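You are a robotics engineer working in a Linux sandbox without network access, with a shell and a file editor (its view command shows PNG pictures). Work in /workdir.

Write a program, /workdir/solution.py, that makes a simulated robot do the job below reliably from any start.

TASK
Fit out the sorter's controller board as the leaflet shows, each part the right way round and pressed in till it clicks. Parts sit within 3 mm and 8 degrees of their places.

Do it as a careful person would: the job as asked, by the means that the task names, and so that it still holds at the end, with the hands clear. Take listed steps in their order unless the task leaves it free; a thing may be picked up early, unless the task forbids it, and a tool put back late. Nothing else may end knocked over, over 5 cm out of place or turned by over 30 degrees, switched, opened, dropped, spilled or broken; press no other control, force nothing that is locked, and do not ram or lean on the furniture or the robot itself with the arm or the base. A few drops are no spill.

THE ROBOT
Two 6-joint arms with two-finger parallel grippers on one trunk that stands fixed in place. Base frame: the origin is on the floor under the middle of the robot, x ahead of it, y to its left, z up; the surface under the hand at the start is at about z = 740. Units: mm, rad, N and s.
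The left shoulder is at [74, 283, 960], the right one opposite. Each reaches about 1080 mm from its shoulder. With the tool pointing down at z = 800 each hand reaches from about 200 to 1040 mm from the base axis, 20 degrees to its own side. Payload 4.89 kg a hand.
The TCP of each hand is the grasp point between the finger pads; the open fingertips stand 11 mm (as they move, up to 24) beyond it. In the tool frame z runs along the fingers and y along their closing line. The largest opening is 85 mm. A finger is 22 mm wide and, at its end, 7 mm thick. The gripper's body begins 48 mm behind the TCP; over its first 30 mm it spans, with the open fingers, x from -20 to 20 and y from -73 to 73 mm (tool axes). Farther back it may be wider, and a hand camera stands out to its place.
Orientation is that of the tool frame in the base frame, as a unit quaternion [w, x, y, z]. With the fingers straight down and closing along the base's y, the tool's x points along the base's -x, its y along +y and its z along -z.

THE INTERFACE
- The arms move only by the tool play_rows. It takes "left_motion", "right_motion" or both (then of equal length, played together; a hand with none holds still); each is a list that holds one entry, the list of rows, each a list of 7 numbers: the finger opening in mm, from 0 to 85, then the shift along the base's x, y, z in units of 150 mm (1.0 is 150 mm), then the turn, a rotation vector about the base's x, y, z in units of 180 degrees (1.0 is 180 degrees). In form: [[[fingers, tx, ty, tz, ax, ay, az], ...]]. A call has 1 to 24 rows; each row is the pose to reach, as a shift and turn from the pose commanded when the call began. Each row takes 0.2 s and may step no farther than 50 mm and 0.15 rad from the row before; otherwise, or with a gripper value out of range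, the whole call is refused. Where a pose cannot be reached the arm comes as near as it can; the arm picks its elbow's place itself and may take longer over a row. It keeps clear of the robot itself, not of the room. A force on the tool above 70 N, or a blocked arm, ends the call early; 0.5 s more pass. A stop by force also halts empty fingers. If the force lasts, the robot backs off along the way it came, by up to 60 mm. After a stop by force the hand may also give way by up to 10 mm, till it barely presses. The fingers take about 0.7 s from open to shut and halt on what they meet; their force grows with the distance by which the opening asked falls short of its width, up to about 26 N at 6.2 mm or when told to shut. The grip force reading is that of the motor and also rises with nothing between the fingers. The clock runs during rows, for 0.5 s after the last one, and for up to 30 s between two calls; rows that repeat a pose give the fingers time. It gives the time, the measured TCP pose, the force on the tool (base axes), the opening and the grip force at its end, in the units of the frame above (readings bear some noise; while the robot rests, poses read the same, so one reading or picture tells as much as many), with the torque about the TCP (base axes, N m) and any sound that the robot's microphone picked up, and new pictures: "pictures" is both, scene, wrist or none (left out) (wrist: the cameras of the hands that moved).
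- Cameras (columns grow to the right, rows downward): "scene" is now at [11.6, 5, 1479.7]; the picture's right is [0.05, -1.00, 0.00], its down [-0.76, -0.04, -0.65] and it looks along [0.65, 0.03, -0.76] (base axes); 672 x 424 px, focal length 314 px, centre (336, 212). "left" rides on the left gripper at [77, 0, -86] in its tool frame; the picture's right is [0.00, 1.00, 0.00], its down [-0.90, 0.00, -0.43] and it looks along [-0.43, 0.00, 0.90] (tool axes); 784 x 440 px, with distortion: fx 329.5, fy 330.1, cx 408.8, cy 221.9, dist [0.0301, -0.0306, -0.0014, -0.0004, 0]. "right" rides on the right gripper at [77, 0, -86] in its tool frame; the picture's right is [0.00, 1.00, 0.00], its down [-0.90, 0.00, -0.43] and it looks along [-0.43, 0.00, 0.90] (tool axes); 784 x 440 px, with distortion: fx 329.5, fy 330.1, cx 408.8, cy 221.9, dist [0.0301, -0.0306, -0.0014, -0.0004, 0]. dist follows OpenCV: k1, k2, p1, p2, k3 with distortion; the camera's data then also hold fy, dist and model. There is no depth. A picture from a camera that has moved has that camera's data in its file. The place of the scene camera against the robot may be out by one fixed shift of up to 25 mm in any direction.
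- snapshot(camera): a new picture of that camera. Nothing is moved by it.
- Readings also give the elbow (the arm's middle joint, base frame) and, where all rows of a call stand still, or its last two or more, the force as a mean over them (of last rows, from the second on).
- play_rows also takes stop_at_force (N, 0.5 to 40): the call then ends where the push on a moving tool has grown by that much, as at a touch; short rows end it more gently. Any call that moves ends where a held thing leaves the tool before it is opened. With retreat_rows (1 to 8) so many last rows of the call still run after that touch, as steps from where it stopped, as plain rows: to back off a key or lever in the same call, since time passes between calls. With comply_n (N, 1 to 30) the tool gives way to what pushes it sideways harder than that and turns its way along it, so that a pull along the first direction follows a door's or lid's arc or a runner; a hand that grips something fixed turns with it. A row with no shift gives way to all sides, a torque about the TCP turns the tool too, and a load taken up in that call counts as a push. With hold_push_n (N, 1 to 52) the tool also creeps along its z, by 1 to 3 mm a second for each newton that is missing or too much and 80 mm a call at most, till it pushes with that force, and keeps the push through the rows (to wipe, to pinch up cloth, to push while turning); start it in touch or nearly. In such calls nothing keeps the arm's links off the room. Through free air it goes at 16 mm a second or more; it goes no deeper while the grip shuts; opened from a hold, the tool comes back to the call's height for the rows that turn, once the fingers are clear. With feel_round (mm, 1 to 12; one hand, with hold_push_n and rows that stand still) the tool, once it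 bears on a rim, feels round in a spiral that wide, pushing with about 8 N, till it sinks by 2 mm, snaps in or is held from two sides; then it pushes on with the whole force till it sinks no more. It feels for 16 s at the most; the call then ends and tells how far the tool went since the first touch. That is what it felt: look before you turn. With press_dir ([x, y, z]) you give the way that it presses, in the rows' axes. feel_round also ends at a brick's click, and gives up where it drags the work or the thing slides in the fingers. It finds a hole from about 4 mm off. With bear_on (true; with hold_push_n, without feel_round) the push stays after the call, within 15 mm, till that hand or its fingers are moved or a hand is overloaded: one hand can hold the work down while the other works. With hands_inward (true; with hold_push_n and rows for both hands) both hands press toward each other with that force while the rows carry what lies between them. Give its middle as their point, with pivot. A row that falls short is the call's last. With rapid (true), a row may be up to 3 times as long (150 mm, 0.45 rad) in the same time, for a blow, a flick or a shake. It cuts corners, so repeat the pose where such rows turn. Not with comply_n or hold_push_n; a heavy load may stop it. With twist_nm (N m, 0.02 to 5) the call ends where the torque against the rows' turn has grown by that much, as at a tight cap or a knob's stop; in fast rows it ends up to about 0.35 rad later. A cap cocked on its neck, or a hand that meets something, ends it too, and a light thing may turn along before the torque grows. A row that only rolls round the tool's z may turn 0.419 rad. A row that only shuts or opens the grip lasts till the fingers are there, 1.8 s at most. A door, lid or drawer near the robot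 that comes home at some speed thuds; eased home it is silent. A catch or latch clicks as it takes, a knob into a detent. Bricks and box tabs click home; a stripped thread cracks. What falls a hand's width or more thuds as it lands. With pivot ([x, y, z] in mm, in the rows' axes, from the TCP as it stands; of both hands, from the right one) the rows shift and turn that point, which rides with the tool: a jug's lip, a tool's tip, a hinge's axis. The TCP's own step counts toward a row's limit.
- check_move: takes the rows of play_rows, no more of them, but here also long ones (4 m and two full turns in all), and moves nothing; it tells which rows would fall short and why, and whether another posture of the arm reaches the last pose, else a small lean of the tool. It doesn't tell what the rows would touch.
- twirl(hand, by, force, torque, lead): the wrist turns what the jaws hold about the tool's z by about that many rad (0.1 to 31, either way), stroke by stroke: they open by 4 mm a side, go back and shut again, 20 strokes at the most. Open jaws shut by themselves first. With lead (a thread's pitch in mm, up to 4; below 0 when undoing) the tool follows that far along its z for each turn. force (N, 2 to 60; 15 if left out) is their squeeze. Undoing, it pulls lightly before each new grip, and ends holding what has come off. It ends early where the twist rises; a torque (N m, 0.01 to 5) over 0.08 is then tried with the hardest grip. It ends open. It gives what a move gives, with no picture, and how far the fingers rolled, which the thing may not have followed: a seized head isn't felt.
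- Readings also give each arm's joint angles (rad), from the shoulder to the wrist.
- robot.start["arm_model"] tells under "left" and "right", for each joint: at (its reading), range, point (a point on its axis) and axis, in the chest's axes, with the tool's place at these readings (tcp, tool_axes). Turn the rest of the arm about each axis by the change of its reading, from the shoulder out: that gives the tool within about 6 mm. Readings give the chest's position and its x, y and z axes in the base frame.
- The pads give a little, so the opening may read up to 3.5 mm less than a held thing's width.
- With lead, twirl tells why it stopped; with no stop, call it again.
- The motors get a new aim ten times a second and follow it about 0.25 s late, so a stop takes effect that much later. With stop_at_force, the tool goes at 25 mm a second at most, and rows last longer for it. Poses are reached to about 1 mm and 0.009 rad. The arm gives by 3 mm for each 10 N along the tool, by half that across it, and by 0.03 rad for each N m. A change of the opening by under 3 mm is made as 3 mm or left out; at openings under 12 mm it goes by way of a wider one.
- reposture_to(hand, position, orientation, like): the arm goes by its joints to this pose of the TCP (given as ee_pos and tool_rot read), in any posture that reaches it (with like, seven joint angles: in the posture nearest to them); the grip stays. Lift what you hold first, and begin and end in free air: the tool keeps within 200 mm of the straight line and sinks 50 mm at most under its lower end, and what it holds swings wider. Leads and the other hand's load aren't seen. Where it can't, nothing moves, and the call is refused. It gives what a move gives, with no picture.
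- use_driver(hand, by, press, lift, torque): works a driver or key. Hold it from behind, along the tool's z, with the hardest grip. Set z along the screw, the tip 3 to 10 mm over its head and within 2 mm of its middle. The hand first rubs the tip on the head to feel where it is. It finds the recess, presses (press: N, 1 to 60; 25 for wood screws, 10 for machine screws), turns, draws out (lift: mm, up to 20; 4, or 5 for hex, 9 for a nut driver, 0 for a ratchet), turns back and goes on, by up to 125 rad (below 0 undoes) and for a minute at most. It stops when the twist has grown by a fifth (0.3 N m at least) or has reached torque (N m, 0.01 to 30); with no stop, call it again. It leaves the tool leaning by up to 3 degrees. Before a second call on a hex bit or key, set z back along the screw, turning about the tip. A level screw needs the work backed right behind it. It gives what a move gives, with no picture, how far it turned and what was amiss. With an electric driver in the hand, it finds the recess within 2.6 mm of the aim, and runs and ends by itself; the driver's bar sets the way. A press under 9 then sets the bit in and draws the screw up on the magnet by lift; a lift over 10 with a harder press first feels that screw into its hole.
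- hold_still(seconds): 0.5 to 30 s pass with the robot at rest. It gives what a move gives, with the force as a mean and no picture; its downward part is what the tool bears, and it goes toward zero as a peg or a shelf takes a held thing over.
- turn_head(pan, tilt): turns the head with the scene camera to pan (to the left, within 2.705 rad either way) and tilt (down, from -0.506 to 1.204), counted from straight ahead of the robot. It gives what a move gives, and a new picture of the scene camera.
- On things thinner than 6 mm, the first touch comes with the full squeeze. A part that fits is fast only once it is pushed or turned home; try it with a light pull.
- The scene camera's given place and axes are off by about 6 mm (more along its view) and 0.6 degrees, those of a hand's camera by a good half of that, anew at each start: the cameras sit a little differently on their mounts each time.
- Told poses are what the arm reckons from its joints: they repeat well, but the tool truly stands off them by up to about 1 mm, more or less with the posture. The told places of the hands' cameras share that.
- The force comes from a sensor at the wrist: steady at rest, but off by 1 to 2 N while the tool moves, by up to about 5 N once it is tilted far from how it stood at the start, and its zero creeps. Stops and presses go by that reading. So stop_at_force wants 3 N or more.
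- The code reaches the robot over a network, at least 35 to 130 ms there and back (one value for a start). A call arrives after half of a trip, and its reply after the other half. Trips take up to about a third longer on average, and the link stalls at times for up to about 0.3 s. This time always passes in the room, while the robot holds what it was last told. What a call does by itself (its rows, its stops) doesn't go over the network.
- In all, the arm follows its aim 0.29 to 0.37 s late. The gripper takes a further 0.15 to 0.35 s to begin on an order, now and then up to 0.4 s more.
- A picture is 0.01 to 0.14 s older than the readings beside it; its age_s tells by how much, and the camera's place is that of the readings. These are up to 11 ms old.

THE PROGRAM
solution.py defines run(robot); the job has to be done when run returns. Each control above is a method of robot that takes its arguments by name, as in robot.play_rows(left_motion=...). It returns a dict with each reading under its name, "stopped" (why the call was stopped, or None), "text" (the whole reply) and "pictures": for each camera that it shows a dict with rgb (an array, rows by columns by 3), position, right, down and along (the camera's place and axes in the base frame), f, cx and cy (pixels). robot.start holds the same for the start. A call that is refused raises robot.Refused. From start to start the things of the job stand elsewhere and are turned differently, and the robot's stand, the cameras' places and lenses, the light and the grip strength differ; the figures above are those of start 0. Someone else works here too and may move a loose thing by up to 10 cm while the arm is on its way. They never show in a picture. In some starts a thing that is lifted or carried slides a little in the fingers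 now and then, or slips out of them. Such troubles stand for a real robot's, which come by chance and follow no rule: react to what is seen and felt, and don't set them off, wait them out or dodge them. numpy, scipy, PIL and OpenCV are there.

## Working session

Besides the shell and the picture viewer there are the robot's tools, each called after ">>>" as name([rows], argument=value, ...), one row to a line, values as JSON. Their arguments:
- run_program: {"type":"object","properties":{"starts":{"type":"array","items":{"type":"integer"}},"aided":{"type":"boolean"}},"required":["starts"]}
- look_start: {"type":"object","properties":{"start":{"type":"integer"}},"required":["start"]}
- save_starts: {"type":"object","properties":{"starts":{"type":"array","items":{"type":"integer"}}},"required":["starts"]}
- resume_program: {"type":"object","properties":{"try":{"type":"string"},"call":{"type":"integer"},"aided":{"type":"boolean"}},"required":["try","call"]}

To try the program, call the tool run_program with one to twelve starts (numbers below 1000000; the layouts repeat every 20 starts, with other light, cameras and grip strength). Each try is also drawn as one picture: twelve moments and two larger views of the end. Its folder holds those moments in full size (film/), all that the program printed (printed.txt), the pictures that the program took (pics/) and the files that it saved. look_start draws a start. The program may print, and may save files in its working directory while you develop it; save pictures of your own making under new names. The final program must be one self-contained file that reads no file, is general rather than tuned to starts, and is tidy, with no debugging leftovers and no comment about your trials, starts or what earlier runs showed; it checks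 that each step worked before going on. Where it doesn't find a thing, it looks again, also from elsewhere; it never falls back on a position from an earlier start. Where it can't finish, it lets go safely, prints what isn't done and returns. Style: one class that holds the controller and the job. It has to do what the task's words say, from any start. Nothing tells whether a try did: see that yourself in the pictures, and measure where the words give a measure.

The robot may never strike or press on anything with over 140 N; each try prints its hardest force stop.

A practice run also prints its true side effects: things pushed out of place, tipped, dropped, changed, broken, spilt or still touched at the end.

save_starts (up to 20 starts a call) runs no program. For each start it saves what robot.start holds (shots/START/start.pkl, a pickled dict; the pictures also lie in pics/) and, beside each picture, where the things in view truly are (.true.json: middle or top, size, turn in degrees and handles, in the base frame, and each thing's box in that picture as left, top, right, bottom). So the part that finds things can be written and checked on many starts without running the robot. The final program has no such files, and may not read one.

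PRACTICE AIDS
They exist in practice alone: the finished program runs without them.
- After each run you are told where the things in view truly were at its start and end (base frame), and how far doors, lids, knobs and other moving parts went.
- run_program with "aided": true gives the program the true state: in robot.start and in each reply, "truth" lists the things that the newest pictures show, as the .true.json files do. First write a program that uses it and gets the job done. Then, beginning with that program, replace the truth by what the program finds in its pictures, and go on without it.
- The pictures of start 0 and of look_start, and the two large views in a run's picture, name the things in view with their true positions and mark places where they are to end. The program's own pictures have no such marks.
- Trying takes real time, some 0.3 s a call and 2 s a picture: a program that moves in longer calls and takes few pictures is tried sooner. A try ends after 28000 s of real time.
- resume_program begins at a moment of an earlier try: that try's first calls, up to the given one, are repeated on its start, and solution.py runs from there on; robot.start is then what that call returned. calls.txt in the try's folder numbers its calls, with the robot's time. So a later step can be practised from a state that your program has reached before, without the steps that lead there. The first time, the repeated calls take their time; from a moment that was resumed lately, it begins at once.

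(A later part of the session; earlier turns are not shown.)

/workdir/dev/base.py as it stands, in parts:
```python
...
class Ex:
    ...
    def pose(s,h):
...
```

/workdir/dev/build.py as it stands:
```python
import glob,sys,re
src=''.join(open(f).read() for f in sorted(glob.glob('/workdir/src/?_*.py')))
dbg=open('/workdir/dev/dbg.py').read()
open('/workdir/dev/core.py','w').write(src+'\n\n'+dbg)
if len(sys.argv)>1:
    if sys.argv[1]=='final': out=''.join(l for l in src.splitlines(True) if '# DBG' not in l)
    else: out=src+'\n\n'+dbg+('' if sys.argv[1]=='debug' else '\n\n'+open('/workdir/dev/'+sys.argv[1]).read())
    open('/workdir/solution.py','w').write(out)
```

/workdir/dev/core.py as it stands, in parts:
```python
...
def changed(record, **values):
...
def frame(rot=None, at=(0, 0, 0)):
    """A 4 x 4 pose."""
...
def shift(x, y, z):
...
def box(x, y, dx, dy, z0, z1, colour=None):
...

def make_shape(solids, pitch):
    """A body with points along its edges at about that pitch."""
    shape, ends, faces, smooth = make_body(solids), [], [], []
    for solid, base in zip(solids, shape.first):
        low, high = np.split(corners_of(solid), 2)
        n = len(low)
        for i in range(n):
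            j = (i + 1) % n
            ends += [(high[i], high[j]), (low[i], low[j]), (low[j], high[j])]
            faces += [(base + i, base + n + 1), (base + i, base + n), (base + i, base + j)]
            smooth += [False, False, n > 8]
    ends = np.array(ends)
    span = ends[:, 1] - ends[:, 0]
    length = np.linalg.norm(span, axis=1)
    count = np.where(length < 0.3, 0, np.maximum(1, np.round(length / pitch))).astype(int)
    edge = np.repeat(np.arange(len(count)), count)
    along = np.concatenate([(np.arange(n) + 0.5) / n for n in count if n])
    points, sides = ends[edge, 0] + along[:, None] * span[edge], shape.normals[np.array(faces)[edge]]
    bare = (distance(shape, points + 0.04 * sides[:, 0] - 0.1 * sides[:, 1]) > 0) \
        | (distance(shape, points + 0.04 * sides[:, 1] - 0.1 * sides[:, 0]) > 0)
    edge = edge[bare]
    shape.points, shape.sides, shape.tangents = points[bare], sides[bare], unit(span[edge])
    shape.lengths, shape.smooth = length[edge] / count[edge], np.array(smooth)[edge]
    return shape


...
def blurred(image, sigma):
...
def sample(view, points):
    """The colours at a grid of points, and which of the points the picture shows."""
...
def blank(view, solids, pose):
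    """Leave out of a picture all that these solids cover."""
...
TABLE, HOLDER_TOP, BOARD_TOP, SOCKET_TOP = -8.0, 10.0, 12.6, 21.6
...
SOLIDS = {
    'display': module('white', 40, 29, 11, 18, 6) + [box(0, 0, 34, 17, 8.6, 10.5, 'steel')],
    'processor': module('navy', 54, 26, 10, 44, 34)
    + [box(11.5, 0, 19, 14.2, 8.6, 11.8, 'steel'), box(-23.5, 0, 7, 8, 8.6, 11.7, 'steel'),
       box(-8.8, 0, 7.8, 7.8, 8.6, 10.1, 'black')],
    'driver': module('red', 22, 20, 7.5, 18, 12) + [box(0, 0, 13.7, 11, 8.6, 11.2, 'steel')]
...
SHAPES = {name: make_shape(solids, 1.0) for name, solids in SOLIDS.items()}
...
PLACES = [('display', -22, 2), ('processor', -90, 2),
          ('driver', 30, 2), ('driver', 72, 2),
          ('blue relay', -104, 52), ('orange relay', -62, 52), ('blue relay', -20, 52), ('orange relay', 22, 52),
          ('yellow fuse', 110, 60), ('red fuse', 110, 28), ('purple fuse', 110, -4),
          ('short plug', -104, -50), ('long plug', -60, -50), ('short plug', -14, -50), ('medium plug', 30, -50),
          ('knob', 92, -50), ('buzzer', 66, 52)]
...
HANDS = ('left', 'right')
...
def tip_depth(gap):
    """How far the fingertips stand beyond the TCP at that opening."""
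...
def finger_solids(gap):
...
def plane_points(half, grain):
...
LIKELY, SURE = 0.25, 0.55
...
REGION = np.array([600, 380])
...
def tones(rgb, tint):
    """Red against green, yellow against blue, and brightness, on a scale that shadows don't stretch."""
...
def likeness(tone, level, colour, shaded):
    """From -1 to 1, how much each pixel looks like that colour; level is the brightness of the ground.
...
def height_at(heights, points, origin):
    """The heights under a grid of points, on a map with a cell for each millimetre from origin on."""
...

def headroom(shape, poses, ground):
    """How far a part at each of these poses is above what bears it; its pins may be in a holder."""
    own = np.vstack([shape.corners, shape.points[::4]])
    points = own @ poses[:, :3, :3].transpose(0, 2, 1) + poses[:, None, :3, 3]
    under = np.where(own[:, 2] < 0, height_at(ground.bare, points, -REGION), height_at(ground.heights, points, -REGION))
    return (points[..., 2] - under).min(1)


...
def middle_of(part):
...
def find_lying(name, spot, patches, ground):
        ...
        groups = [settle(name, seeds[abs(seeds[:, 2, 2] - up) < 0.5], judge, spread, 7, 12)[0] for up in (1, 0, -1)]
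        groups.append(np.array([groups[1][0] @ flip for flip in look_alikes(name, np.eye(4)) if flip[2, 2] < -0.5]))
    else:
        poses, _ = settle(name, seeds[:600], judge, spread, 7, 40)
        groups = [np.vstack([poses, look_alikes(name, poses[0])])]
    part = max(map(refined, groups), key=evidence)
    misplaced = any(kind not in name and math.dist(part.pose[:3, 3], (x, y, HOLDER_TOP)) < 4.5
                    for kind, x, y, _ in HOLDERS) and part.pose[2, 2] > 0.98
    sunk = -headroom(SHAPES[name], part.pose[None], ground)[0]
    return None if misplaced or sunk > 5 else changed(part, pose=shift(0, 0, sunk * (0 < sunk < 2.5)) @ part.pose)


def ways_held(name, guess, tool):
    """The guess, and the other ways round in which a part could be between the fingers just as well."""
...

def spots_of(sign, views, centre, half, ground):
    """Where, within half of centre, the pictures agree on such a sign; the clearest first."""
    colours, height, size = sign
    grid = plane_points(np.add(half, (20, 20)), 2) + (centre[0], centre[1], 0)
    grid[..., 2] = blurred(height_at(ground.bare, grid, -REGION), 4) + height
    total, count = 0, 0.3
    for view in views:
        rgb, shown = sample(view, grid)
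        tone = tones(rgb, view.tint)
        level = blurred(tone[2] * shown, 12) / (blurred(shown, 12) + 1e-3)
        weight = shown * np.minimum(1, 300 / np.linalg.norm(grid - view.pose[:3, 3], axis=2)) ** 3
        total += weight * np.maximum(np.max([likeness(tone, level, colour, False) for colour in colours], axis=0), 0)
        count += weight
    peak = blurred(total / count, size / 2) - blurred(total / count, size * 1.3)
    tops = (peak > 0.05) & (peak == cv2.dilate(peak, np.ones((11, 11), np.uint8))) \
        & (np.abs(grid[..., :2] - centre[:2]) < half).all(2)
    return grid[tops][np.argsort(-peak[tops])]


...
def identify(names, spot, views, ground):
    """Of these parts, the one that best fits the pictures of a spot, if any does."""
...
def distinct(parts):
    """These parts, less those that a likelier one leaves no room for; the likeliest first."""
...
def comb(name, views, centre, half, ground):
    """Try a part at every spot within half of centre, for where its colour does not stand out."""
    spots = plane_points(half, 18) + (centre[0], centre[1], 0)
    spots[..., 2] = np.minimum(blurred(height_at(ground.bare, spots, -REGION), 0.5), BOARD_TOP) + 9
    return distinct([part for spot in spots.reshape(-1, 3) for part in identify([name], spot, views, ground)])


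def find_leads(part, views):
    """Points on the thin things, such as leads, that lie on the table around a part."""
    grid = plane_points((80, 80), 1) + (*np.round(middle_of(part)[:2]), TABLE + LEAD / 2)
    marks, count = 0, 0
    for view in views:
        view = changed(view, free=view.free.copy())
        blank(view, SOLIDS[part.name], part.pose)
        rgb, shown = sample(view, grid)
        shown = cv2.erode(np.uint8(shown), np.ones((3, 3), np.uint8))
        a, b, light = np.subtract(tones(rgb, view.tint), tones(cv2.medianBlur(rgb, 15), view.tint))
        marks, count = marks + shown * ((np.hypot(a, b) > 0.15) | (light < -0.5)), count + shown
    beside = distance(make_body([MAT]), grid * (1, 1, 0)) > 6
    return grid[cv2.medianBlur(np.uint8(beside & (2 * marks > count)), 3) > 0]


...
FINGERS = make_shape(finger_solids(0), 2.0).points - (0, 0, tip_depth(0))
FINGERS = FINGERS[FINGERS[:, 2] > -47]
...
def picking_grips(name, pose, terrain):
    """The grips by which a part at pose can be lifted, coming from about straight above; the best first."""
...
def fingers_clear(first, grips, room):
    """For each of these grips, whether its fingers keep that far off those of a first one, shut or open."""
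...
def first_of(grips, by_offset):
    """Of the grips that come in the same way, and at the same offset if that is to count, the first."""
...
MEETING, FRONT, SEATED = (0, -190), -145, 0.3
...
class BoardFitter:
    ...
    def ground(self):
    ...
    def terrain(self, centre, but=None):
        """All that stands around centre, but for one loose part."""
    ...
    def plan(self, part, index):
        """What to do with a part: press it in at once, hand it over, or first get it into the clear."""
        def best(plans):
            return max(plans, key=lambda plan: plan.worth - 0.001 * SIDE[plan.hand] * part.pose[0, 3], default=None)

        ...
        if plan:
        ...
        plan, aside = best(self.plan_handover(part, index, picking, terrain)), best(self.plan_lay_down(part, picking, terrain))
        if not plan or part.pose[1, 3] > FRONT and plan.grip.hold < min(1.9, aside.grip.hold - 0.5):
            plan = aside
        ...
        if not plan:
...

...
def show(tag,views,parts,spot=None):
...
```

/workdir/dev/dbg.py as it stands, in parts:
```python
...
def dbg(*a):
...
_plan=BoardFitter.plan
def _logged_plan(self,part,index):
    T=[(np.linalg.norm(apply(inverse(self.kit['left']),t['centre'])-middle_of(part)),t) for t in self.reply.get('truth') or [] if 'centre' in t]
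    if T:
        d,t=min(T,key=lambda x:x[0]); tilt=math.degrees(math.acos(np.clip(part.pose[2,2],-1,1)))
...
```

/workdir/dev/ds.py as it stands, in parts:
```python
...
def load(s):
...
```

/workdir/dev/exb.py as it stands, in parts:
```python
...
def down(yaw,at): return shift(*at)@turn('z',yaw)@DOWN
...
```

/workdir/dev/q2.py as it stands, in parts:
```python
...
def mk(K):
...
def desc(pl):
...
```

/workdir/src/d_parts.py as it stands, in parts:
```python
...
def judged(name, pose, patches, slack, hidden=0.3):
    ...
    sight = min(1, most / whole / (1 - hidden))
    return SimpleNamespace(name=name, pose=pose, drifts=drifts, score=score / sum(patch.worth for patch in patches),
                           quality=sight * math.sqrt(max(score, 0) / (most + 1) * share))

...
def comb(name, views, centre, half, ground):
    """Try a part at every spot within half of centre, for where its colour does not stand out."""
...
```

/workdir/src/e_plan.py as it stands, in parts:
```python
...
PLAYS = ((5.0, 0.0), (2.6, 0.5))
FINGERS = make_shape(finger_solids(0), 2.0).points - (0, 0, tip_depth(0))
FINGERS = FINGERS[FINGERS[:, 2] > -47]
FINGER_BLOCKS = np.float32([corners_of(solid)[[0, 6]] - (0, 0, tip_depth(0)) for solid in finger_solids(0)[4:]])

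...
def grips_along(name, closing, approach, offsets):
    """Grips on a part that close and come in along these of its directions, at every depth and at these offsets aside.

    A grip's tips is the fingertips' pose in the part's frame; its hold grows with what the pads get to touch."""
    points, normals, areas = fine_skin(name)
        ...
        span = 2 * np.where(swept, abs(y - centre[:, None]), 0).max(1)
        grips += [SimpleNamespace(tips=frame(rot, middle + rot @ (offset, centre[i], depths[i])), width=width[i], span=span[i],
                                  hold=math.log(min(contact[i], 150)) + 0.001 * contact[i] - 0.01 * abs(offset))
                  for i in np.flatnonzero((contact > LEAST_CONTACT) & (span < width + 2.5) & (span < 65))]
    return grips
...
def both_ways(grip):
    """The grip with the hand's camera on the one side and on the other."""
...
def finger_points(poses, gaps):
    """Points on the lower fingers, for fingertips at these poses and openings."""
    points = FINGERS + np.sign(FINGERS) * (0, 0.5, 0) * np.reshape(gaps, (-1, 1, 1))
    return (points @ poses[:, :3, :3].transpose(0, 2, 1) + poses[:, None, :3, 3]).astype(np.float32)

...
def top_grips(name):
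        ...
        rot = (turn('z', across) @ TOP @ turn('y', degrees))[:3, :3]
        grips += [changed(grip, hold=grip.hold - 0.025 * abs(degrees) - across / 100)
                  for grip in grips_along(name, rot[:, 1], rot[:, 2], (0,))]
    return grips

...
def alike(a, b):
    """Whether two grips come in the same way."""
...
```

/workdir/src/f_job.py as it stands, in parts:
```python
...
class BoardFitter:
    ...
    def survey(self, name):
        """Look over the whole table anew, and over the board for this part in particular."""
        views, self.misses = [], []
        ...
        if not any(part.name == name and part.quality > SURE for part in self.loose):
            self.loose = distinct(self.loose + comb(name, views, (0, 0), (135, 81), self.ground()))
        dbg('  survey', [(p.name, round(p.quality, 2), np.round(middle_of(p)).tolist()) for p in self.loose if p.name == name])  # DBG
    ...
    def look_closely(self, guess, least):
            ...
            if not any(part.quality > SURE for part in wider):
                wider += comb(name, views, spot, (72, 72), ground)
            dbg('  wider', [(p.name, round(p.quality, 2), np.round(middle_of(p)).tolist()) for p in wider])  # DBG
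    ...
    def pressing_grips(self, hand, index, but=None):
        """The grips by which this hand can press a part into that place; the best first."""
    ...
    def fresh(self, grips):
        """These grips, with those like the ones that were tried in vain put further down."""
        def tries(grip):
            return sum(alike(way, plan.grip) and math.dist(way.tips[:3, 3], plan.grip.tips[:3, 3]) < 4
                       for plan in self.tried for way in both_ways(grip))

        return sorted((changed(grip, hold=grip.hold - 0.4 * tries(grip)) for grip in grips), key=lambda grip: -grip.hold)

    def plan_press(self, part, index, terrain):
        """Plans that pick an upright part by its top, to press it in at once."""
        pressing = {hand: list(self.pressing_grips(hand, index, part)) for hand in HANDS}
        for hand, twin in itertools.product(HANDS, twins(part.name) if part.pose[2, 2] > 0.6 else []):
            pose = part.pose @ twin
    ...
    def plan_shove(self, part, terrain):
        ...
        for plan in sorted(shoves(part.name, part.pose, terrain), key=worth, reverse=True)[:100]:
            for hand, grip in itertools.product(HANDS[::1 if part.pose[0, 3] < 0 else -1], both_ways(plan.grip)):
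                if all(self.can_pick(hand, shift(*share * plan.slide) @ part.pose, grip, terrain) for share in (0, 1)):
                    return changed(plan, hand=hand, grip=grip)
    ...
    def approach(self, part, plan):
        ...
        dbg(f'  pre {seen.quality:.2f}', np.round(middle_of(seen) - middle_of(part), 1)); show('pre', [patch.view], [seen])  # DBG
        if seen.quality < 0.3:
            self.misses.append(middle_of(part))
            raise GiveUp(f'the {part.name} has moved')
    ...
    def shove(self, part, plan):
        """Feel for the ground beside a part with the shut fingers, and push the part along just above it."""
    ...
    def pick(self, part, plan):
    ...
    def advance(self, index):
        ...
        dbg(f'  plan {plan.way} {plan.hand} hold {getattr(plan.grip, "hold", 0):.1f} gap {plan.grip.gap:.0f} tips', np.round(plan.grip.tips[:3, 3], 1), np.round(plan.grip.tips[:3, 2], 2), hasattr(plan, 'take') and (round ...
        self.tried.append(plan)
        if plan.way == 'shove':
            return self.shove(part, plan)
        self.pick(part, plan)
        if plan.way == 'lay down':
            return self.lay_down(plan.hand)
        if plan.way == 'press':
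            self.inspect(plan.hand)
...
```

View /workdir/pics/a.png

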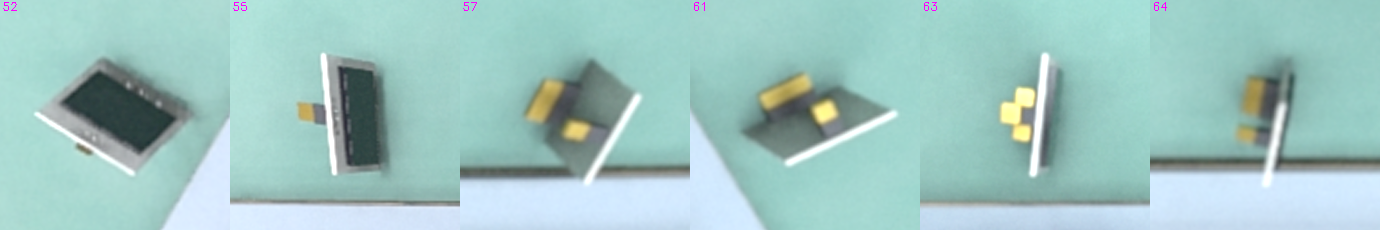

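```bash
cd /workdir && python - <<'E'
import re
def sub(f,a,b):
    s=open(f).read(); assert s.count(a)==1,(f,a,s.count(a)); open(f,'w').write(s.replace(a,b))
D='src/d_parts.py'; P='src/e_plan.py'; J='src/f_job.py'
sub(D,'''def headroom(shape, poses, ground):
    """How far a part at each of these poses is above what bears it; its pins may be in a holder."""
    own = np.vstack([shape.corners, shape.points[::4]])
''','''def headroom(shape, poses, ground, pins=True):
    """How far a part at each of these poses is above what bears it; its pins may be in a holder."""
    own = np.vstack([shape.corners, shape.points[::4]])
    own = own[pins | (own[:, 2] >= 0)]
''')
sub(D,'''    sunk = -headroom(SHAPES[name], part.pose[None], ground)[0]
    return None if misplaced or sunk > 5 else changed(part, pose=shift(0, 0, sunk * (0 < sunk < 2.5)) @ part.pose)
''','''    sunk = -headroom(SHAPES[name], part.pose[None], ground)[0]
    if misplaced or headroom(SHAPES[name], part.pose[None], ground, pins=part.quality < SURE)[0] < -5:
        return None
    return changed(part, pose=shift(0, 0, sunk * (0 < sunk < 2.5)) @ part.pose)
''')
sub(D,'''def spots_of(sign, views, centre, half, ground):
    """Where, within half of centre, the pictures agree on such a sign; the clearest first."""
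    colours, height, size = sign
    grid = plane_points(np.add(half, (20, 20)), 2) + (centre[0], centre[1], 0)
    grid[..., 2] = blurred(height_at(ground.bare, grid, -REGION), 4) + height
    total, count = 0, 0.3
    for view in views:
        rgb, shown = sample(view, grid)
        tone = tones(rgb, view.tint)
        level = blurred(tone[2] * shown, 12) / (blurred(shown, 12) + 1e-3)
        weight = shown * np.minimum(1, 300 / np.linalg.norm(grid - view.pose[:3, 3], axis=2)) ** 3
        total += weight * np.maximum(np.max([likeness(tone, level, colour, False) for colour in colours], axis=0), 0)
        count += weight
    peak = blurred(total / count, size / 2) - blurred(total / count, size * 1.3)
''','''def colour_map(colours, height, views, centre, half, ground):
    """A grid at that height over the ground, and how well the pictures agree on one of these colours there.

    With no colours, any that stands out from what is around it will do."""
    grid = plane_points(np.add(half, (20, 20)), 2) + (centre[0], centre[1], 0)
    grid[..., 2] = blurred(height_at(ground.bare, grid, -REGION), 4) + height
    total, count = 0, 0.3
    for view in views:
        rgb, shown = sample(view, grid)
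        tone = tones(rgb, view.tint)
        usual = [blurred(layer * shown, 12) / (blurred(shown, 12) + 1e-3) for layer in tone]
        likes = [likeness(tone, usual[2], colour, False) for colour in colours] \\
            or [scale * abs(layer - mean) - 0.7 for layer, mean, scale in zip(tone, usual, (10, 10, 4))]
        weight = shown * np.minimum(1, 300 / np.linalg.norm(grid - view.pose[:3, 3], axis=2)) ** 3
        total, count = total + weight * np.clip(np.max(likes, axis=0), 0, 1), count + weight
    return grid, total / count


def spots_of(sign, views, centre, half, ground):
    """Where, within half of centre, the pictures agree on such a sign; the clearest first."""
    colours, height, size = sign
    grid, agreed = colour_map(colours, height, views, centre, half, ground)
    peak = blurred(agreed, size / 2) - blurred(agreed, size * 1.3)
''')
sub(D,'''    """Try a part at every spot within half of centre, for where its colour does not stand out."""
    spots = plane_points(half, 18) + (centre[0], centre[1], 0)
    spots[..., 2] = np.minimum(blurred(height_at(ground.bare, spots, -REGION), 0.5), BOARD_TOP) + 9
    return distinct([part for spot in spots.reshape(-1, 3) for part in identify([name], spot, views, ground)])
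''','''    """Try a part at every spot within half of centre that is not bare, for where its colour does not show."""
    grid, odd = colour_map((), 7, views, centre, half, ground)
    spots = grid[10:-10:9, 10:-10:9][cv2.dilate(blurred(odd, 2), np.ones((9, 9), np.uint8))[10:-10:9, 10:-10:9] > 0.25]
    spots[:, 2] = np.minimum(spots[:, 2], BOARD_TOP + 7) + 2
    return distinct([part for spot in spots for part in identify([name], spot, views, ground)])
''')
sub(D,'''        blank(view, SOLIDS[part.name], part.pose)
''','''        blank(view, [block_of(SHAPES[part.name])], part.pose)
''')
sub('src/a_geo.py','''def make_shape(solids, pitch):''','''def block_of(body):
    return box(*body.middle[:2], *(body.high - body.low)[:2], body.low[2], body.high[2])


def make_shape(solids, pitch):''')
E
python dev/build.py; cd dev; python - <<'E'
from core import *
print((FINGERS[:,1]==0).sum(),len(FINGERS), np.unique(np.round(FINGERS[:,1],2)))
print(FINGERS[FINGERS[:,1]==0])
E
```

```text
134 632 [-33.   -32.   -30.   -28.   -26.   -24.   -22.   -20.   -18.   -16.   -15.   -14.06 -14.   -13.12 -12.19 -11.38 -10.31  -9.62  -8.44  -7.88  -7.    -6.56  -6.12  -4.69  -4.38  -2.81  -2.62  -0.94
  -0.88   0.     0.88   0.94   2.62   2.81   4.38   4.69   6.12   6.56   7.     7.88   8.44   9.62  10.31  11.38  12.19  13.12  14.    14.06  15.    16.    18.    20.    22.    24.    26.    28.
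  30.    32.    33.  ]
[[ 11.           0.         -36.51315789]
 [ 11.           0.         -34.53947368]
 [ 11.           0.         -32.56578947]
 [ 11.           0.         -30.59210526]
 [ 11.           0.         -28.61842105]
 [ 11.           0.         -26.64473684]
 [ 11.           0.         -24.67105263]
 [ 11.           0.         -22.69736842]
 [ 11.           0.         -20.72368421]
 [ 11.           0.         -18.75      ]
 [ 11.           0.         -16.77631579]
 [ 11.           0.         -14.80263158]
 [ 11.           0.         -12.82894737]
 [ 11.           0.         -10.85526316]
 [ 11.           0.          -8.88157895]
 [ 11.           0.          -6.90789474]
 [ 11.           0.          -4.93421053]
 [ 11.           0.          -2.96052632]
 [ 11.           0.          -0.98684211]
 [ 10.           0.           0.        ]
 [  8.           0.           0.        ]
 [  6.           0.           0.        ]
 [  4.           0.           0.        ]
 [  2.           0.           0.        ]
 [  0.           0.           0.        ]
 [ -2.           0.           0.        ]
 [ -4.           0.           0.        ]
 [ -6.           0.           0.        ]
 [ -8.           0.           0.        ]
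 [-10.           0.           0.        ]
 [-11.           0.         -36.51315789]
 [-11.           0.         -34.53947368]
 [-11.           0.         -32.56578947]
 [-11.           0.         -30.59210526]
 [-11.           0.         -28.61842105]
 [-11.           0.         -26.64473684]
 [-11.           0.         -24.67105263]
 [-11.           0.         -22.69736842]
 [-11.           0.         -20.72368421]
 [-11.           0.         -18.75      ]
 [-11.           0.         -16.77631579]
 [-11.           0.         -14.80263158]
 [-11.           0.         -12.82894737]
 [-11.           0.         -10.85526316]
 [-11.           0.          -8.88157895]
 [-11.           0.          -6.90789474]
 [-11.           0.          -4.93421053]
 [-11.           0.          -2.96052632]
 [-11.           0.          -0.98684211]
 [ 20.           0.         -46.38157895]
 [ 20.           0.         -44.40789474]
 [ 20.           0.         -42.43421053]
 [ 20.           0.         -40.46052632]
 [ 20.           0.         -38.48684211]
 [ 19.           0.         -37.5       ]
 [ 17.           0.         -37.5       ]
 [ 15.           0.         -37.5       ]
 [ 13.           0.         -37.5       ]
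 [-13.           0.         -37.5       ]
 [-15.           0.         -37.5       ]
 [-17.           0.         -37.5       ]
 [-19.           0.         -37.5       ]
 [-20.           0.         -46.38157895]
 [-20.           0.         -44.40789474]
 [-20.           0.         -42.43421053]
 [-20.           0.         -40.46052632]
 [-20.           0.         -38.48684211]
 [-10.           0.           0.        ]
 [ -8.           0.           0.        ]
 [ -6.           0.           0.        ]
 [ -4.           0.           0.        ]
 [ -2.           0.           0.        ]
 [  0.           0.           0.        ]
 [  2.           0.           0.        ]
 [  4.           0.           0.        ]
 [  6.           0.           0.        ]
 [  8.           0.           0.        ]
 [ 10.           0.           0.        ]
 [ 11.           0.         -36.51315789]
 [ 11.           0.         -34.53947368]
 [ 11.           0.         -32.56578947]
 [ 11.           0.         -30.59210526]
 [ 11.           0.         -28.61842105]
 [ 11.           0.         -26.64473684]
 [ 11.           0.         -24.67105263]
 [ 11.           0.         -22.69736842]
 [ 11.           0.         -20.72368421]
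 [ 11.           0.         -18.75      ]
 [ 11.           0.         -16.77631579]
 [ 11.           0.         -14.80263158]
 [ 11.           0.         -12.82894737]
 [ 11.           0.         -10.85526316]
 [ 11.           0.          -8.88157895]
 [ 11.           0.          -6.90789474]
 [ 11.           0.          -4.93421053]
 [ 11.           0.          -2.96052632]
 [ 11.           0.          -0.98684211]
 [-11.           0.         -36.51315789]
 [-11.           0.         -34.53947368]
 [-11.           0.         -32.56578947]
 [-11.           0.         -30.59210526]
 [-11.           0.         -28.61842105]
 [-11.           0.         -26.64473684]
 [-11.           0.         -24.67105263]
 [-11.           0.         -22.69736842]
 [-11.           0.         -20.72368421]
 [-11.           0.         -18.75      ]
 [-11.           0.         -16.77631579]
 [-11.           0.         -14.80263158]
 [-11.           0.         -12.82894737]
 [-11.           0.         -10.85526316]
 [-11.           0.          -8.88157895]
 [-11.           0.          -6.90789474]
 [-11.           0.          -4.93421053]
 [-11.           0.          -2.96052632]
 [-11.           0.          -0.98684211]
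 [-19.           0.         -37.5       ]
 [-17.           0.         -37.5       ]
 [-15.           0.         -37.5       ]
 [-13.           0.         -37.5       ]
 [ 13.           0.         -37.5       ]
 [ 15.           0.         -37.5       ]
 [ 17.           0.         -37.5       ]
 [ 19.           0.         -37.5       ]
 [ 20.           0.         -46.38157895]
 [ 20.           0.         -44.40789474]
 [ 20.           0.         -42.43421053]
 [ 20.           0.         -40.46052632]
 [ 20.           0.         -38.48684211]
 [-20.           0.         -46.38157895]
 [-20.           0.         -44.40789474]
 [-20.           0.         -42.43421053]
 [-20.           0.         -40.46052632]
 [-20.           0.         -38.48684211]]
```

```bash
cd /workdir/dev && cat q1.py q2.py q5.py; ls oldA | head -30 | tr '\n' ' '
```

```text
from q2 import *
C=collections.Counter()
for s in map(int,sys.argv[1:]):
    A,_,P,K=pickle.load(open(f'A{s}.pkl','rb')); f=mk(K); f.loose=distinct(P)
    for i,(n,_,_) in enumerate(PLACES):
        c=[p for p in f.loose if p.name==n]
        if c:
            p=c[0]; t0=time.time()
            try:
                pl=f.plan(p,i); g=pl.grip; lean=np.degrees(np.arccos(np.clip(-(pl.pose@g.tips)[2,2],-1,1))); C[pl.way]+=1
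                odd=pl.way in('lay down','shove') or lean>20 or g.hold<2.3 or g.gap-g.span<6 or (hasattr(pl,'take') and pl.take.hold<3.6) or time.time()-t0>8
                if odd: print(s,n,np.round(middle_of(p)),desc(pl),'%.1fs'%(time.time()-t0),flush=True)
            except GiveUp as e: print(s,n,np.round(middle_of(p)),e)
            f.loose=[q for q in f.loose if q is not p]
        f.done.add(i)
print(C)
from core import *
import time,collections,sys
def mk(K):
    f=BoardFitter.__new__(BoardFitter); f.kit=K; f.board=np.eye(4); f.felt=[]; f.leads=[]; f.tried=[]; f.misses=[]; f.done=set(); f.held={}; f.loose=[]; return f
def desc(pl):
    g=pl.grip; lean=np.degrees(np.arccos(np.clip(-(pl.pose@g.tips)[2,2],-1,1)))
    if pl.way=='shove': return f'shove {np.round(pl.slide)} w{pl.worth:.1f} {np.round((pl.pose@g.tips)[:3,3],1)}'
    return f'{pl.way} {pl.hand} h{g.hold:.1f} lean{lean:.0f} gap{g.gap:.0f} room{g.room:.1f} {np.round(g.tips[:3,3],1)} c{np.round(g.tips[:3,1])}'+(f' take {pl.take.hold:.1f} {np.round(pl.take.tips[:3,3],1)} c{np.round(pl.take.tips[:3,1])} lean{np.degrees(np.arccos(-pl.take.tips[2,2])):.0f}' if pl.way=='hand over' else '')
if __name__=='__main__':
  rng=np.random.default_rng(1)
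  for kx,ky in eval(sys.argv[1]):
    K={h:shift(kx,ky,748)@turn('z',-90) for h in HANDS}; f=mk(K)
    for i,(n,_,_) in enumerate(PLACES):
        for h in HANDS:
            G=list(f.pressing_grips(h,i))
            if not G or G[0].hold<3.5: print('press',kx,ky,i,n,h,G and (round(G[0].hold,1),np.round(G[0].tips[:3,3],1)))
        for up in rests(n) if i in(0,1,2,4,8,11,12,15,16) else []:
            T=turn('z',rng.uniform(0,360))@nudge([0,0,0,*(swing(up,(0,0,1)) if up[2]>-.99 else (math.pi,0,0))])@shift(*-SHAPES[n].middle)
            P=shift(70,-215,TABLE-apply(T,SHAPES[n].corners)[:,2].min())@T; p=SimpleNamespace(name=n,pose=P,quality=1,score=1); t=time.time()
            try:
                pl=f.plan(p,i); x=desc(pl)
                if pl.way=='hand over': x+=' z%.0f'%f.meeting(pl.hand,pl.grip,pl.take)[2,3]
                if pl.way=='lay down':
                    tool,c=f.laying(pl.hand,n,pl.grip,*f.clearing(pl.hand)); x+=f' cost {c:.0f} up {np.round((tool@inverse(tool_of(pl.grip)))[2,:3],2)} z {np.round(tool[:3,2],2)} x {np.round(tool[:3,0],2)}'
            except GiveUp as e: x=str(e)
            if ' z75' not in x and ' z110' not in x and not x.startswith('press'): print(n,np.round(up,2),x,'%.1fs'%(time.time()-t),flush=True)
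        f.done.add(i)
from q3 import *
from lp import sheet
ims=[]
for tag,vs,p,s in pickle.load(open('leadcases.pkl','rb')):
    if p.name!='red fuse': continue
    K=pickle.load(open(f'A{s}.pkl','rb'))[3]; f=mk(K); f.leads=find_leads(p,vs); f.done=set(range(9)); t=time.time()
    try: pl=f.plan(p,9)
    except GiveUp as e: pl=None
    print(tag,pl and desc(pl),'%.1f'%(time.time()-t)); ims.append(draw(f,p,pl,tag)[80:-80,80:-80].repeat(1,0))
sheet(ims,5)
A0.pkl A1.pkl A10.pkl A11.pkl A12.pkl A13.pkl A14.pkl A15.pkl A16.pkl A17.pkl A18.pkl A19.pkl A2.pkl A3.pkl A4.pkl A5.pkl A6.pkl A7.pkl A8.pkl A9.pkl 
```

```bash
cd /workdir/dev && export OMP_NUM_THREADS=1 && cat > reg.py <<'E'
from q2 import *
out={}
for s in range(int(sys.argv[2]),20,int(sys.argv[3])):
    A,_,P,K=pickle.load(open(f'A{s}.pkl','rb')); f=mk(K); f.loose=distinct(P)
    for i,(n,_,_) in enumerate(PLACES):
        c=[p for p in f.loose if p.name==n]
        if c:
            p=c[0]
            try: out[s,i,n]=desc(f.plan(p,i))
            except GiveUp as e: out[s,i,n]=str(e)
            f.loose=[q for q in f.loose if q is not p]
        f.done.add(i)
pickle.dump(out,open(sys.argv[1],'wb'))
E
grep -n "pickle" core.py | head -2; python - <<'E'
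s=open('/workdir/src/f_job.py').read()
a="if not plan or part.pose[1, 3] > FRONT and plan.grip.hold < min(1.9, aside.grip.hold - 0.5):"
assert a in s
open('/workdir/src/f_job.py','w').write(s.replace(a,"if not plan or aside and part.pose[1, 3] > FRONT and plan.grip.hold < min(1.9, aside.grip.hold - 0.5):"))
E
cd .. && python dev/build.py && cd dev && time (python reg.py r0a.pkl 0 4 & python reg.py r0b.pkl 1 4; wait)
```

```text
2032:import pickle
2050:    pickle.dump(([dict(vars(v),rgb=cv2.imencode('.png',v.rgb)[1],free=cv2.imencode('.png',v.free)[1],blockers=[(b.solids,P) for b,P in v.blockers]) for v in views],parts,spot),open(f'd{_N[0]:03d}_{tag}.pkl','wb'))Traceback (most recent call last):
  File "/workdir/dev/reg.py", line 9, in <module>
    try: out[s,i,n]=desc(f.plan(p,i))
                         ~~~~~~^^^^^
  File "/workdir/dev/core.py", line 2053, in _logged_plan
    T=[(np.linalg.norm(apply(inverse(self.kit['left']),t['centre'])-middle_of(part)),t) for t in self.reply.get('truth') or [] if 'centre' in t]
                                                                                                 ^^^^^^^^^^
AttributeError: 'BoardFitter' object has no attribute 'reply'
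Traceback (most recent call last):
  File "/workdir/dev/reg.py", line 9, in <module>
    try: out[s,i,n]=desc(f.plan(p,i))
                         ~~~~~~^^^^^
  File "/workdir/dev/core.py", line 2053, in _logged_plan
    T=[(np.linalg.norm(apply(inverse(self.kit['left']),t['centre'])-middle_of(part)),t) for t in self.reply.get('truth') or [] if 'centre' in t]
                                                                                                 ^^^^^^^^^^
AttributeError: 'BoardFitter' object has no attribute 'reply'

real	0m0.533s
user	0m0.814s
sys	0m0.158s
```

```bash
cd /workdir && cat dev/build.py; python - <<'E'
s=open('dev/dbg.py').read()
s=s.replace("def _logged_plan(self,part,index):\n","def _logged_plan(self,part,index):\n    if not hasattr(self,'reply'): return _plan(self,part,index)\n")
open('dev/dbg.py','w').write(s)
E
export OMP_NUM_THREADS=1; python dev/build.py && cd dev && time (python reg.py r0a.pkl 0 4 & python reg.py r0b.pkl 1 4; wait)
```

```text
import glob,sys,re
src=''.join(open(f).read() for f in sorted(glob.glob('/workdir/src/?_*.py')))
dbg=open('/workdir/dev/dbg.py').read()
open('/workdir/dev/core.py','w').write(src+'\n\n'+dbg)
if len(sys.argv)>1:
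    if sys.argv[1]=='final': out=''.join(l for l in src.splitlines(True) if '# DBG' not in l)
    else: out=src+'\n\n'+dbg+('' if sys.argv[1]=='debug' else '\n\n'+open('/workdir/dev/'+sys.argv[1]).read())
    open('/workdir/solution.py','w').write(out)
real	1m2.498s
user	1m52.331s
sys	0m7.772s
```

```bash
cd /workdir && python - <<'E'
def sub(f,a,b):
    s=open(f).read(); assert s.count(a)==1,(f,a,s.count(a)); open(f,'w').write(s.replace(a,b))
D='src/d_parts.py'; P='src/e_plan.py'; J='src/f_job.py'
sub(P,'''FINGERS = make_shape(finger_solids(0), 2.0).points - (0, 0, tip_depth(0))
FINGERS = FINGERS[FINGERS[:, 2] > -47]
''','''FINGER = make_shape(finger_solids(0)[4:], 2.0).points - (0, 0, tip_depth(0))
FINGER = FINGER[FINGER[:, 2] > -47]
''')
sub(P,'''    points = FINGERS + np.sign(FINGERS) * (0, 0.5, 0) * np.reshape(gaps, (-1, 1, 1))
    return''','''    points = FINGER + np.reshape(gaps, (-1, 1, 1)) * (0, 0.5, 0)
    points = np.concatenate([points, points * (1, -1, 1)], axis=1)
    return''')
sub(P,'''        grips += [SimpleNamespace(tips=frame(rot, middle + rot @ (offset, centre[i], depths[i])), width=width[i], span=span[i],
                                  hold=math.log(min(contact[i], 150)) + 0.001 * contact[i] - 0.01 * abs(offset))
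''','''        bite = depths - np.maximum(*centres)[:, 1]
        hold = np.log(np.clip(contact, 1, 150)) + 0.001 * contact - 0.01 * abs(offset) + 0.02 * (np.minimum(bite, 6) - 2)
        grips += [SimpleNamespace(tips=frame(rot, middle + rot @ (offset, centre[i], depths[i])),
                                  width=width[i], span=span[i], bite=bite[i], hold=hold[i])
''')
sub(P,'''    A grip's tips is the fingertips' pose in the part's frame; its hold grows with what the pads get to touch."""''',
'''    A grip's tips is the fingertips' pose in the part's frame, its bite how far they reach past the middle of
    what the pads touch; its hold grows with both that bite and that area."""''')
sub(P,'''        grips += [changed(grip, hold=grip.hold - 0.025 * abs(degrees) - across / 100)
                  for grip in grips_along(name, rot[:, 1], rot[:, 2], (0,))]
''','''        grips += [changed(grip, hold=grip.hold - 0.025 * abs(degrees) - across / 100 - 0.25 * max(0, 4 - grip.bite))
                  for grip in grips_along(name, rot[:, 1], rot[:, 2], (0,)) if grip.tips[2, 3] > 1.5]
''')
sub(D,'''    return SimpleNamespace(name=name, pose=pose, drifts=drifts, score=score / sum(patch.worth for patch in patches),
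''','''    return SimpleNamespace(name=name, pose=pose, drifts=drifts, sight=sight,
                           score=score / sum(patch.worth for patch in patches),
''')
sub(J,'''        if seen.quality < 0.3:
            self.misses''','''        if seen.sight < 1:
            return plan.pose
        if seen.quality < 0.3:
            self.misses''')
sub(J,'''            for hand, grip in itertools.product(HANDS[::1 if part.pose[0, 3] < 0 else -1], both_ways(plan.grip)):
''','''            ways = sorted(both_ways(plan.grip), key=lambda way: -(part.pose @ way.tips)[:3, 0] @ plan.slide)
            for hand, grip in itertools.product(HANDS[::1 if part.pose[0, 3] < 0 else -1], ways):
''')
sub(J,'''        """These grips, with those like the ones that were tried in vain put further down."""
        def tries(grip):
            return sum(alike(way, plan.grip) and math.dist(way.tips[:3, 3], plan.grip.tips[:3, 3]) < 4
                       for plan in self.tried for way in both_ways(grip))

        return sorted((changed(grip, hold=grip.hold - 0.4 * tries(grip)) for grip in grips), key=lambda grip: -grip.hold)
''','''        """These grips, with those like the ones that were tried in vain put further down."""
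        def blame(grip):
            return sum(0.1 if plan.lifted else 0.4 for plan in self.tried for way in both_ways(grip)
                       if alike(way, plan.grip) and math.dist(way.tips[:3, 3], plan.grip.tips[:3, 3]) < 4)

        return sorted((changed(grip, hold=grip.hold - blame(grip)) for grip in grips), key=lambda grip: -grip.hold)
''')
sub(J,'''        self.tried.append(plan)
        if plan.way == 'shove':
            return self.shove(part, plan)
        self.pick(part, plan)
''','''        self.tried.append(plan)
        plan.lifted = False
        if plan.way == 'shove':
            return self.shove(part, plan)
        self.pick(part, plan)
        plan.lifted = True
''')
sub(J,'''        """Look over the whole table anew, and over the board for this part in particular."""''','''        """Look over the whole table anew, and for this part in particular."""''')
sub(J,'''comb(name, views, (0, 0), (135, 81), self.ground()))''','''comb(name, views, (0, -40), (500, 350), self.ground()))''')
sub(J,'''                wider += comb(name, views, spot, (72, 72), ground)''','''                wider += comb(name, views, spot, (108, 108), ground)''')
E
export OMP_NUM_THREADS=1; python dev/build.py && cd dev && time (python reg.py r1a.pkl 0 4 & python reg.py r1b.pkl 1 4; wait)
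cat > regd.py <<'E'
import pickle,sys,re
a={};b={}
for k in 'ab': a.update(pickle.load(open(f'{sys.argv[1]}{k}.pkl','rb'))); b.update(pickle.load(open(f'{sys.argv[2]}{k}.pkl','rb')))
def st(x): return re.sub(r' h\d\.\d|take \d\.\d','',x)
def sq(x): return re.sub(r' +',' ',x).replace('-0.','0.').replace('0. ','0 ')
n=0;seen=set()
for k in a:
    if st(a[k])!=st(b[k]):
        n+=1
        if k[2].split()[-1] not in seen or a[k][:5]!=b[k][:5]: seen.add(k[2].split()[-1]); print(k,'\n  ',sq(a[k]),'\n  ',sq(b[k]))
print(n,len(a))
E
python regd.py r0 r1
```

```text
(0, 0, 'display') 
   press left h3.6 lean1 gap39 room2.5 [0 0 4.5] c[0 1. 0.] 
   press left h3.5 lean1 gap39 room1.5 [0 0 3.5] c[0 1. 0.]
(0, 4, 'blue relay') 
   hand over right h5.0 lean1 gap34 room2.5 [ 0 -7.1 -1. ] c[1. 0 0.] take 5.2 [0 0 12.9] c[0 1. 0.] lean0 
   hand over right h5.2 lean1 gap34 room2.5 [ 0 -7.1 0.5] c[1. 0 0.] take 5.2 [0 0 13.9] c[0 1. 0.] lean0
(0, 8, 'yellow fuse') 
   hand over left h2.6 lean1 gap29 room1.0 [ 0 0.8 -3.5] c[1. 0 0.] take 4.1 [0 0 11.] c[0 1. 0.] lean0 
   hand over left h2.4 lean1 gap29 room1.0 [ 0 0.8 -5. ] c[1. 0 0.] take 4.4 [0 0 9.] c[0 1. 0.] lean0
(0, 14, 'medium plug') 
   hand over left h4.7 lean0 gap30 room2.1 [ 0 -4.5 -1.3] c[1. 0 0.] take 4.1 [0 0 12.3] c[0 1. 0.] lean0 
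   hand over left h4.1 lean15 gap30 room0.6 [ 0 -1.8 0.5] c[1. 0 0.] take 3.7 [0 0 12.3] c[0 1. 0.] lean0
(0, 15, 'knob') 
   press right h3.7 lean0 gap30 room9.4 [0 0 10.3] c[ 0 -1. 0.] 
   press right h4.6 lean0 gap30 room2.4 [0 0 3.3] c[ 0 -1. 0.]
(4, 2, 'driver') 
   hand over right h2.9 lean1 gap29 room5.3 [ 0 1.6 -5. ] c[-1. 0 0.] take 4.2 [0 0 11.] c[0 1. 0.] lean0 
   hand over right h3.0 lean1 gap31 room4.3 [ 0 0.7 -4.6] c[-1. 0 0.] take 4.2 [0 0 11.] c[0 1. 0.] lean0
(8, 1, 'processor') 
   press right h3.9 lean1 gap36 room2.4 [0 0 3.8] c[0 1. 0.] 
   press right h3.9 lean1 gap36 room1.4 [0 0 2.8] c[0 1. 0.]
(16, 11, 'short plug') 
   hand over left h2.5 lean1 gap25 room0.9 [ 0 3.8 -2.8] c[1. 0 0.] take 4.1 [0 0 11.3] c[0 1. 0.] lean0 
   lay down left h4.6 lean1 gap33 room2.2 [-1.5 -4.4 4.6] c[0 0 1.]
(5, 16, 'buzzer') 
   hand over right h1.9 lean15 gap27 room1.1 [-1.2 0 -7.5] c[0 1. 0.] take 3.1 [0 0 9.] c[0 1. 0.] lean0 
   hand over right h1.9 lean15 gap27 room1.4 [-1.2 0 -7.5] c[0 1. 0.] take 2.7 [0 0 9.] c[0 1. 0.] lean0
64 166
real	1m7.754s
user	2m4.043s
sys	0m6.563s
```

```bash
cd /workdir/dev && export OMP_NUM_THREADS=1 && cat > t3.py <<'E'
from q2 import *
for s,idx in ((0,14),(16,11),(0,8)):
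    A,_,P,K=pickle.load(open(f'A{s}.pkl','rb')); f=mk(K); f.loose=distinct(P)
    for i,(n,_,_) in enumerate(PLACES[:idx+1]):
        c=[p for p in f.loose if p.name==n]
        if i==idx: break
        f.loose=[q for q in f.loose if not c or q is not c[0]]; f.done.add(i)
    p=c[0]; T=f.terrain(middle_of(p),p); G=picking_grips(n,p.pose,T)
    takes=f.takes('right',idx,G[0],p)
    print(n,[(round(t.hold,1),round(t.tips[2,3],1),round(t.bite,1),round(t.gap)) for t in takes[:22]])
    for g in [g for g in first_of(G,True) if abs(g.tips[0,1])>.9][:8]:
        cl=list(itertools.compress(takes,fingers_clear(g,takes,2.5)))
        print('  ',round(g.hold,2),np.round(g.tips[:3,3],1),np.round(g.tips[:3,2],2),round(g.room,1),cl and (round(cl[0].hold,1),np.round(cl[0].tips[:3,3],1)))
E
python t3.py
```

```text
medium plug [(np.float64(5.3), np.float64(2.3), np.float64(7.1), 23), (np.float64(5.3), np.float64(2.3), np.float64(7.1), 23), (np.float64(5.3), np.float64(3.3), np.float64(6.6), 23), (np.float64(5.3), np.float64(3.3), np.float64(6.6), 23), (np.float64(5.3), np.float64(4.3), np.float64(6.1), 23), (np.float64(5.3), np.float64(4.3), np.float64(6.1), 23), (np.float64(5.3), np.float64(5.3), np.float64(5.6), 23), (np.float64(5.3), np.float64(5.3), np.float64(5.6), 23), (np.float64(5.2), np.float64(6.3), np.float64(5.1), 23), (np.float64(5.2), np.float64(6.3), np.float64(5.1), 23), (np.float64(5.2), np.float64(7.3), np.float64(4.6), 23), (np.float64(5.2), np.float64(7.3), np.float64(4.6), 23), (np.float64(5.1), np.float64(8.3), np.float64(4.2), 23), (np.float64(5.1), np.float64(8.3), np.float64(4.2), 23), (np.float64(4.9), np.float64(9.3), np.float64(3.7), 23), (np.float64(4.9), np.float64(9.3), np.float64(3.7), 23), (np.float64(4.5), np.float64(10.3), np.float64(3.2), 23), (np.float64(4.5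), np.float64(10.3), np.float64(3.2), 23), (np.float64(4.4), np.float64(2.3), np.float64(7.3), 30), (np.float64(4.4), np.float64(2.3), np.float64(7.3), 30), (np.float64(4.3), np.float64(3.3), np.float64(6.8), 30), (np.float64(4.3), np.float64(3.3), np.float64(6.8), 30)]
   5.25 [ 0.  -4.5  4.7] [ 0.   -1.    0.01] 2.1 []
   5.24 [ 0.  -4.5  6.2] [ 0.   -1.    0.01] 2.1 []
   5.22 [ 0.  -4.5  3.2] [ 0.   -1.    0.01] 2.1 []
   5.12 [ 0.  -4.5  1.7] [ 0.   -1.    0.01] 2.1 []
   4.98 [ 0.  -4.5  0.2] [ 0.   -1.    0.01] 2.1 []
   4.91 [ 0.  -1.9  4.2] [ 0.   -0.97 -0.25] 1.8 []
   4.85 [ 0.  -3.3  5.4] [ 0.   -0.97 -0.25] 0.5 []
   4.83 [ 0.  -4.5  7.7] [ 0.   -1.    0.01] 2.1 []
short plug [(np.float64(5.3), np.float64(2.3), np.float64(7.1), 23), (np.float64(5.3), np.float64(2.3), np.float64(7.1), 23), (np.float64(5.3), np.float64(3.3), np.float64(6.6), 23), (np.float64(5.3), np.float64(3.3), np.float64(6.6), 23), (np.float64(5.3), np.float64(4.3), np.float64(6.1), 23), (np.float64(5.3), np.float64(4.3), np.float64(6.1), 23), (np.float64(5.2), np.float64(5.3), np.float64(5.6), 23), (np.float64(5.2), np.float64(5.3), np.float64(5.6), 23), (np.float64(5.1), np.float64(6.3), np.float64(5.1), 23), (np.float64(5.1), np.float64(6.3), np.float64(5.1), 23), (np.float64(4.9), np.float64(7.3), np.float64(4.6), 23), (np.float64(4.9), np.float64(7.3), np.float64(4.6), 23), (np.float64(4.8), np.float64(8.3), np.float64(4.2), 23), (np.float64(4.8), np.float64(8.3), np.float64(4.2), 23), (np.float64(4.6), np.float64(9.3), np.float64(3.7), 23), (np.float64(4.6), np.float64(9.3), np.float64(3.7), 23), (np.float64(4.4), np.float64(2.3), np.float64(7.3), 25), (np.float64(4.4), np.float64(2.3), np.float64(7.3), 25), (np.float64(4.3), np.float64(3.3), np.float64(6.8), 25), (np.float64(4.3), np.float64(3.3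), np.float64(6.8), 25), (np.float64(4.3), np.float64(4.3), np.float64(6.3), 25), (np.float64(4.3), np.float64(4.3), np.float64(6.3), 25)]
   3.35 [0.  3.7 6.2] [ 0.   -1.   -0.02] 0.9 []
   3.34 [0.  3.6 7.7] [ 0.   -1.   -0.02] 0.9 []
   3.32 [0.  3.6 9.2] [ 0.   -1.   -0.02] 0.9 []
   3.29 [0.  3.7 4.7] [ 0.   -1.   -0.02] 0.9 []
   3.27 [ 0.   3.6 10.7] [ 0.   -1.   -0.02] 0.9 []
   3.16 [0.  3.7 3.2] [ 0.   -1.   -0.02] 0.9 []
   3.16 [ 0.   3.6 12.2] [ 0.   -1.   -0.02] 0.9 []
   3.03 [ 0.   3.5 13.7] [ 0.   -1.   -0.02] 0.9 []
yellow fuse [(np.float64(5.2), np.float64(2.0), np.float64(7.8), 16), (np.float64(5.2), np.float64(2.0), np.float64(7.8), 16), (np.float64(5.1), np.float64(3.0), np.float64(7.2), 16), (np.float64(5.1), np.float64(3.0), np.float64(7.2), 16), (np.float64(5.0), np.float64(4.0), np.float64(6.7), 16), (np.float64(5.0), np.float64(4.0), np.float64(6.7), 16), (np.float64(5.0), np.float64(5.0), np.float64(6.1), 16), (np.float64(5.0), np.float64(5.0), np.float64(6.1), 16), (np.float64(4.8), np.float64(6.0), np.float64(5.6), 16), (np.float64(4.8), np.float64(6.0), np.float64(5.6), 16), (np.float64(4.7), np.float64(7.0), np.float64(5.0), 16), (np.float64(4.7), np.float64(7.0), np.float64(5.0), 16), (np.float64(4.6), np.float64(8.0), np.float64(4.4), 16), (np.float64(4.6), np.float64(8.0), np.float64(4.4), 16), (np.float64(4.4), np.float64(9.0), np.float64(3.8), 16), (np.float64(4.4), np.float64(9.0), np.float64(3.8), 16), (np.float64(4.1), np.float64(10.0), np.float64(3.2), 16), (np.float64(4.1), np.float64(10.0), np.float64(3.2), 16), (np.float64(3.8), np.float64(11.0), np.float64(2.5), 16), (np.float64(3.8), np.float64(11.0), np.float64(2.5), 16), (np.float64(3.3), np.float64(12.0), np.float64(1.9), 16), (np.float64(3.3), np.float64(12.0), np.float64(1.9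), 16)]
   3.23 [ 0.  -1.   5.5] [ 0.   -1.   -0.02] 1.0 []
   3.2 [ 0. -1.  7.] [ 0.   -1.   -0.02] 1.0 []
   3.18 [ 0.  -1.1  8.5] [ 0.   -1.   -0.02] 1.0 []
   3.18 [ 0.  -0.9  1. ] [ 0.   -1.   -0.02] 1.0 []
   3.16 [ 0.  -1.1 10. ] [ 0.   -1.   -0.02] 1.0 []
   3.16 [ 0. -1.  4.] [ 0.   -1.   -0.02] 1.0 []
   3.07 [ 0.  -1.1 11.5] [ 0.   -1.   -0.02] 1.0 []
   3.02 [ 0.  -0.9 -0.5] [ 0.   -1.   -0.02] 1.0 []
```

```bash
cd /workdir && python - <<'E'
def sub(f,a,b):
    s=open(f).read(); assert s.count(a)==1,(f,a,s.count(a)); open(f,'w').write(s.replace(a,b))
D='src/d_parts.py'; P='src/e_plan.py'; J='src/f_job.py'
sub(P,''' - across / 100 - 0.25 * max(0, 4 - grip.bite))''',''' - across / 100)''')
sub(J,'''        pressing = {hand: list(self.pressing_grips(hand, index, part)) for hand in HANDS}
''','''        pressing = {hand: [changed(grip, hold=grip.hold - 0.25 * max(0, 4 - grip.bite))
                           for grip in self.pressing_grips(hand, index, part)] for hand in HANDS}
''')
E
python dev/build.py; cd /workdir/dev && export OMP_NUM_THREADS=1 && sed -i 's/if abs(g.tips\[0,1\])>.9\]\[:8\]/if abs(g.tips[0,1])>.9 and abs(g.tips[2,2])<.1 and g.tips[2,3]<1][:5]/; s/^    print(n,\[.*$/    print(n)/' t3.py && python t3.py
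```

```text
medium plug
   4.98 [ 0.  -4.5  0.2] [ 0.   -1.    0.01] 2.1 []
   2.76 [ 0.   3.5 -1.4] [ 0.   -1.    0.01] 1.2 (np.float64(4.1), array([-0. , -0. , 12.3]))
short plug
   2.86 [0.  3.8 0.2] [ 0.   -1.   -0.02] 0.9 []
   2.68 [ 0.   3.8 -1.3] [ 0.   -1.   -0.02] 0.9 (np.float64(3.4), array([-0. , -0. , 13.3]))
   2.47 [ 0.   3.8 -2.8] [ 0.   -1.   -0.02] 0.9 (np.float64(4.2), array([-0. , -0. , 11.3]))
   2.22 [ 0.   3.9 -4.3] [ 0.   -1.   -0.02] 0.9 (np.float64(4.4), array([-0. , -0. , 10.3]))
yellow fuse
   3.18 [ 0.  -0.9  1. ] [ 0.   -1.   -0.02] 1.0 []
   3.02 [ 0.  -0.9 -0.5] [ 0.   -1.   -0.02] 1.0 []
   2.84 [ 0.  -0.9 -2. ] [ 0.   -1.   -0.02] 1.0 (np.float64(3.8), array([-0.,  0., 12.]))
   2.62 [ 0.  -0.8 -3.5] [ 0.   -1.   -0.02] 1.0 (np.float64(4.1), array([-0.,  0., 11.]))
   2.37 [ 0.  -0.8 -5. ] [ 0.   -1.   -0.02] 1.0 (np.float64(4.5), array([-0.,  0.,  9.]))
```

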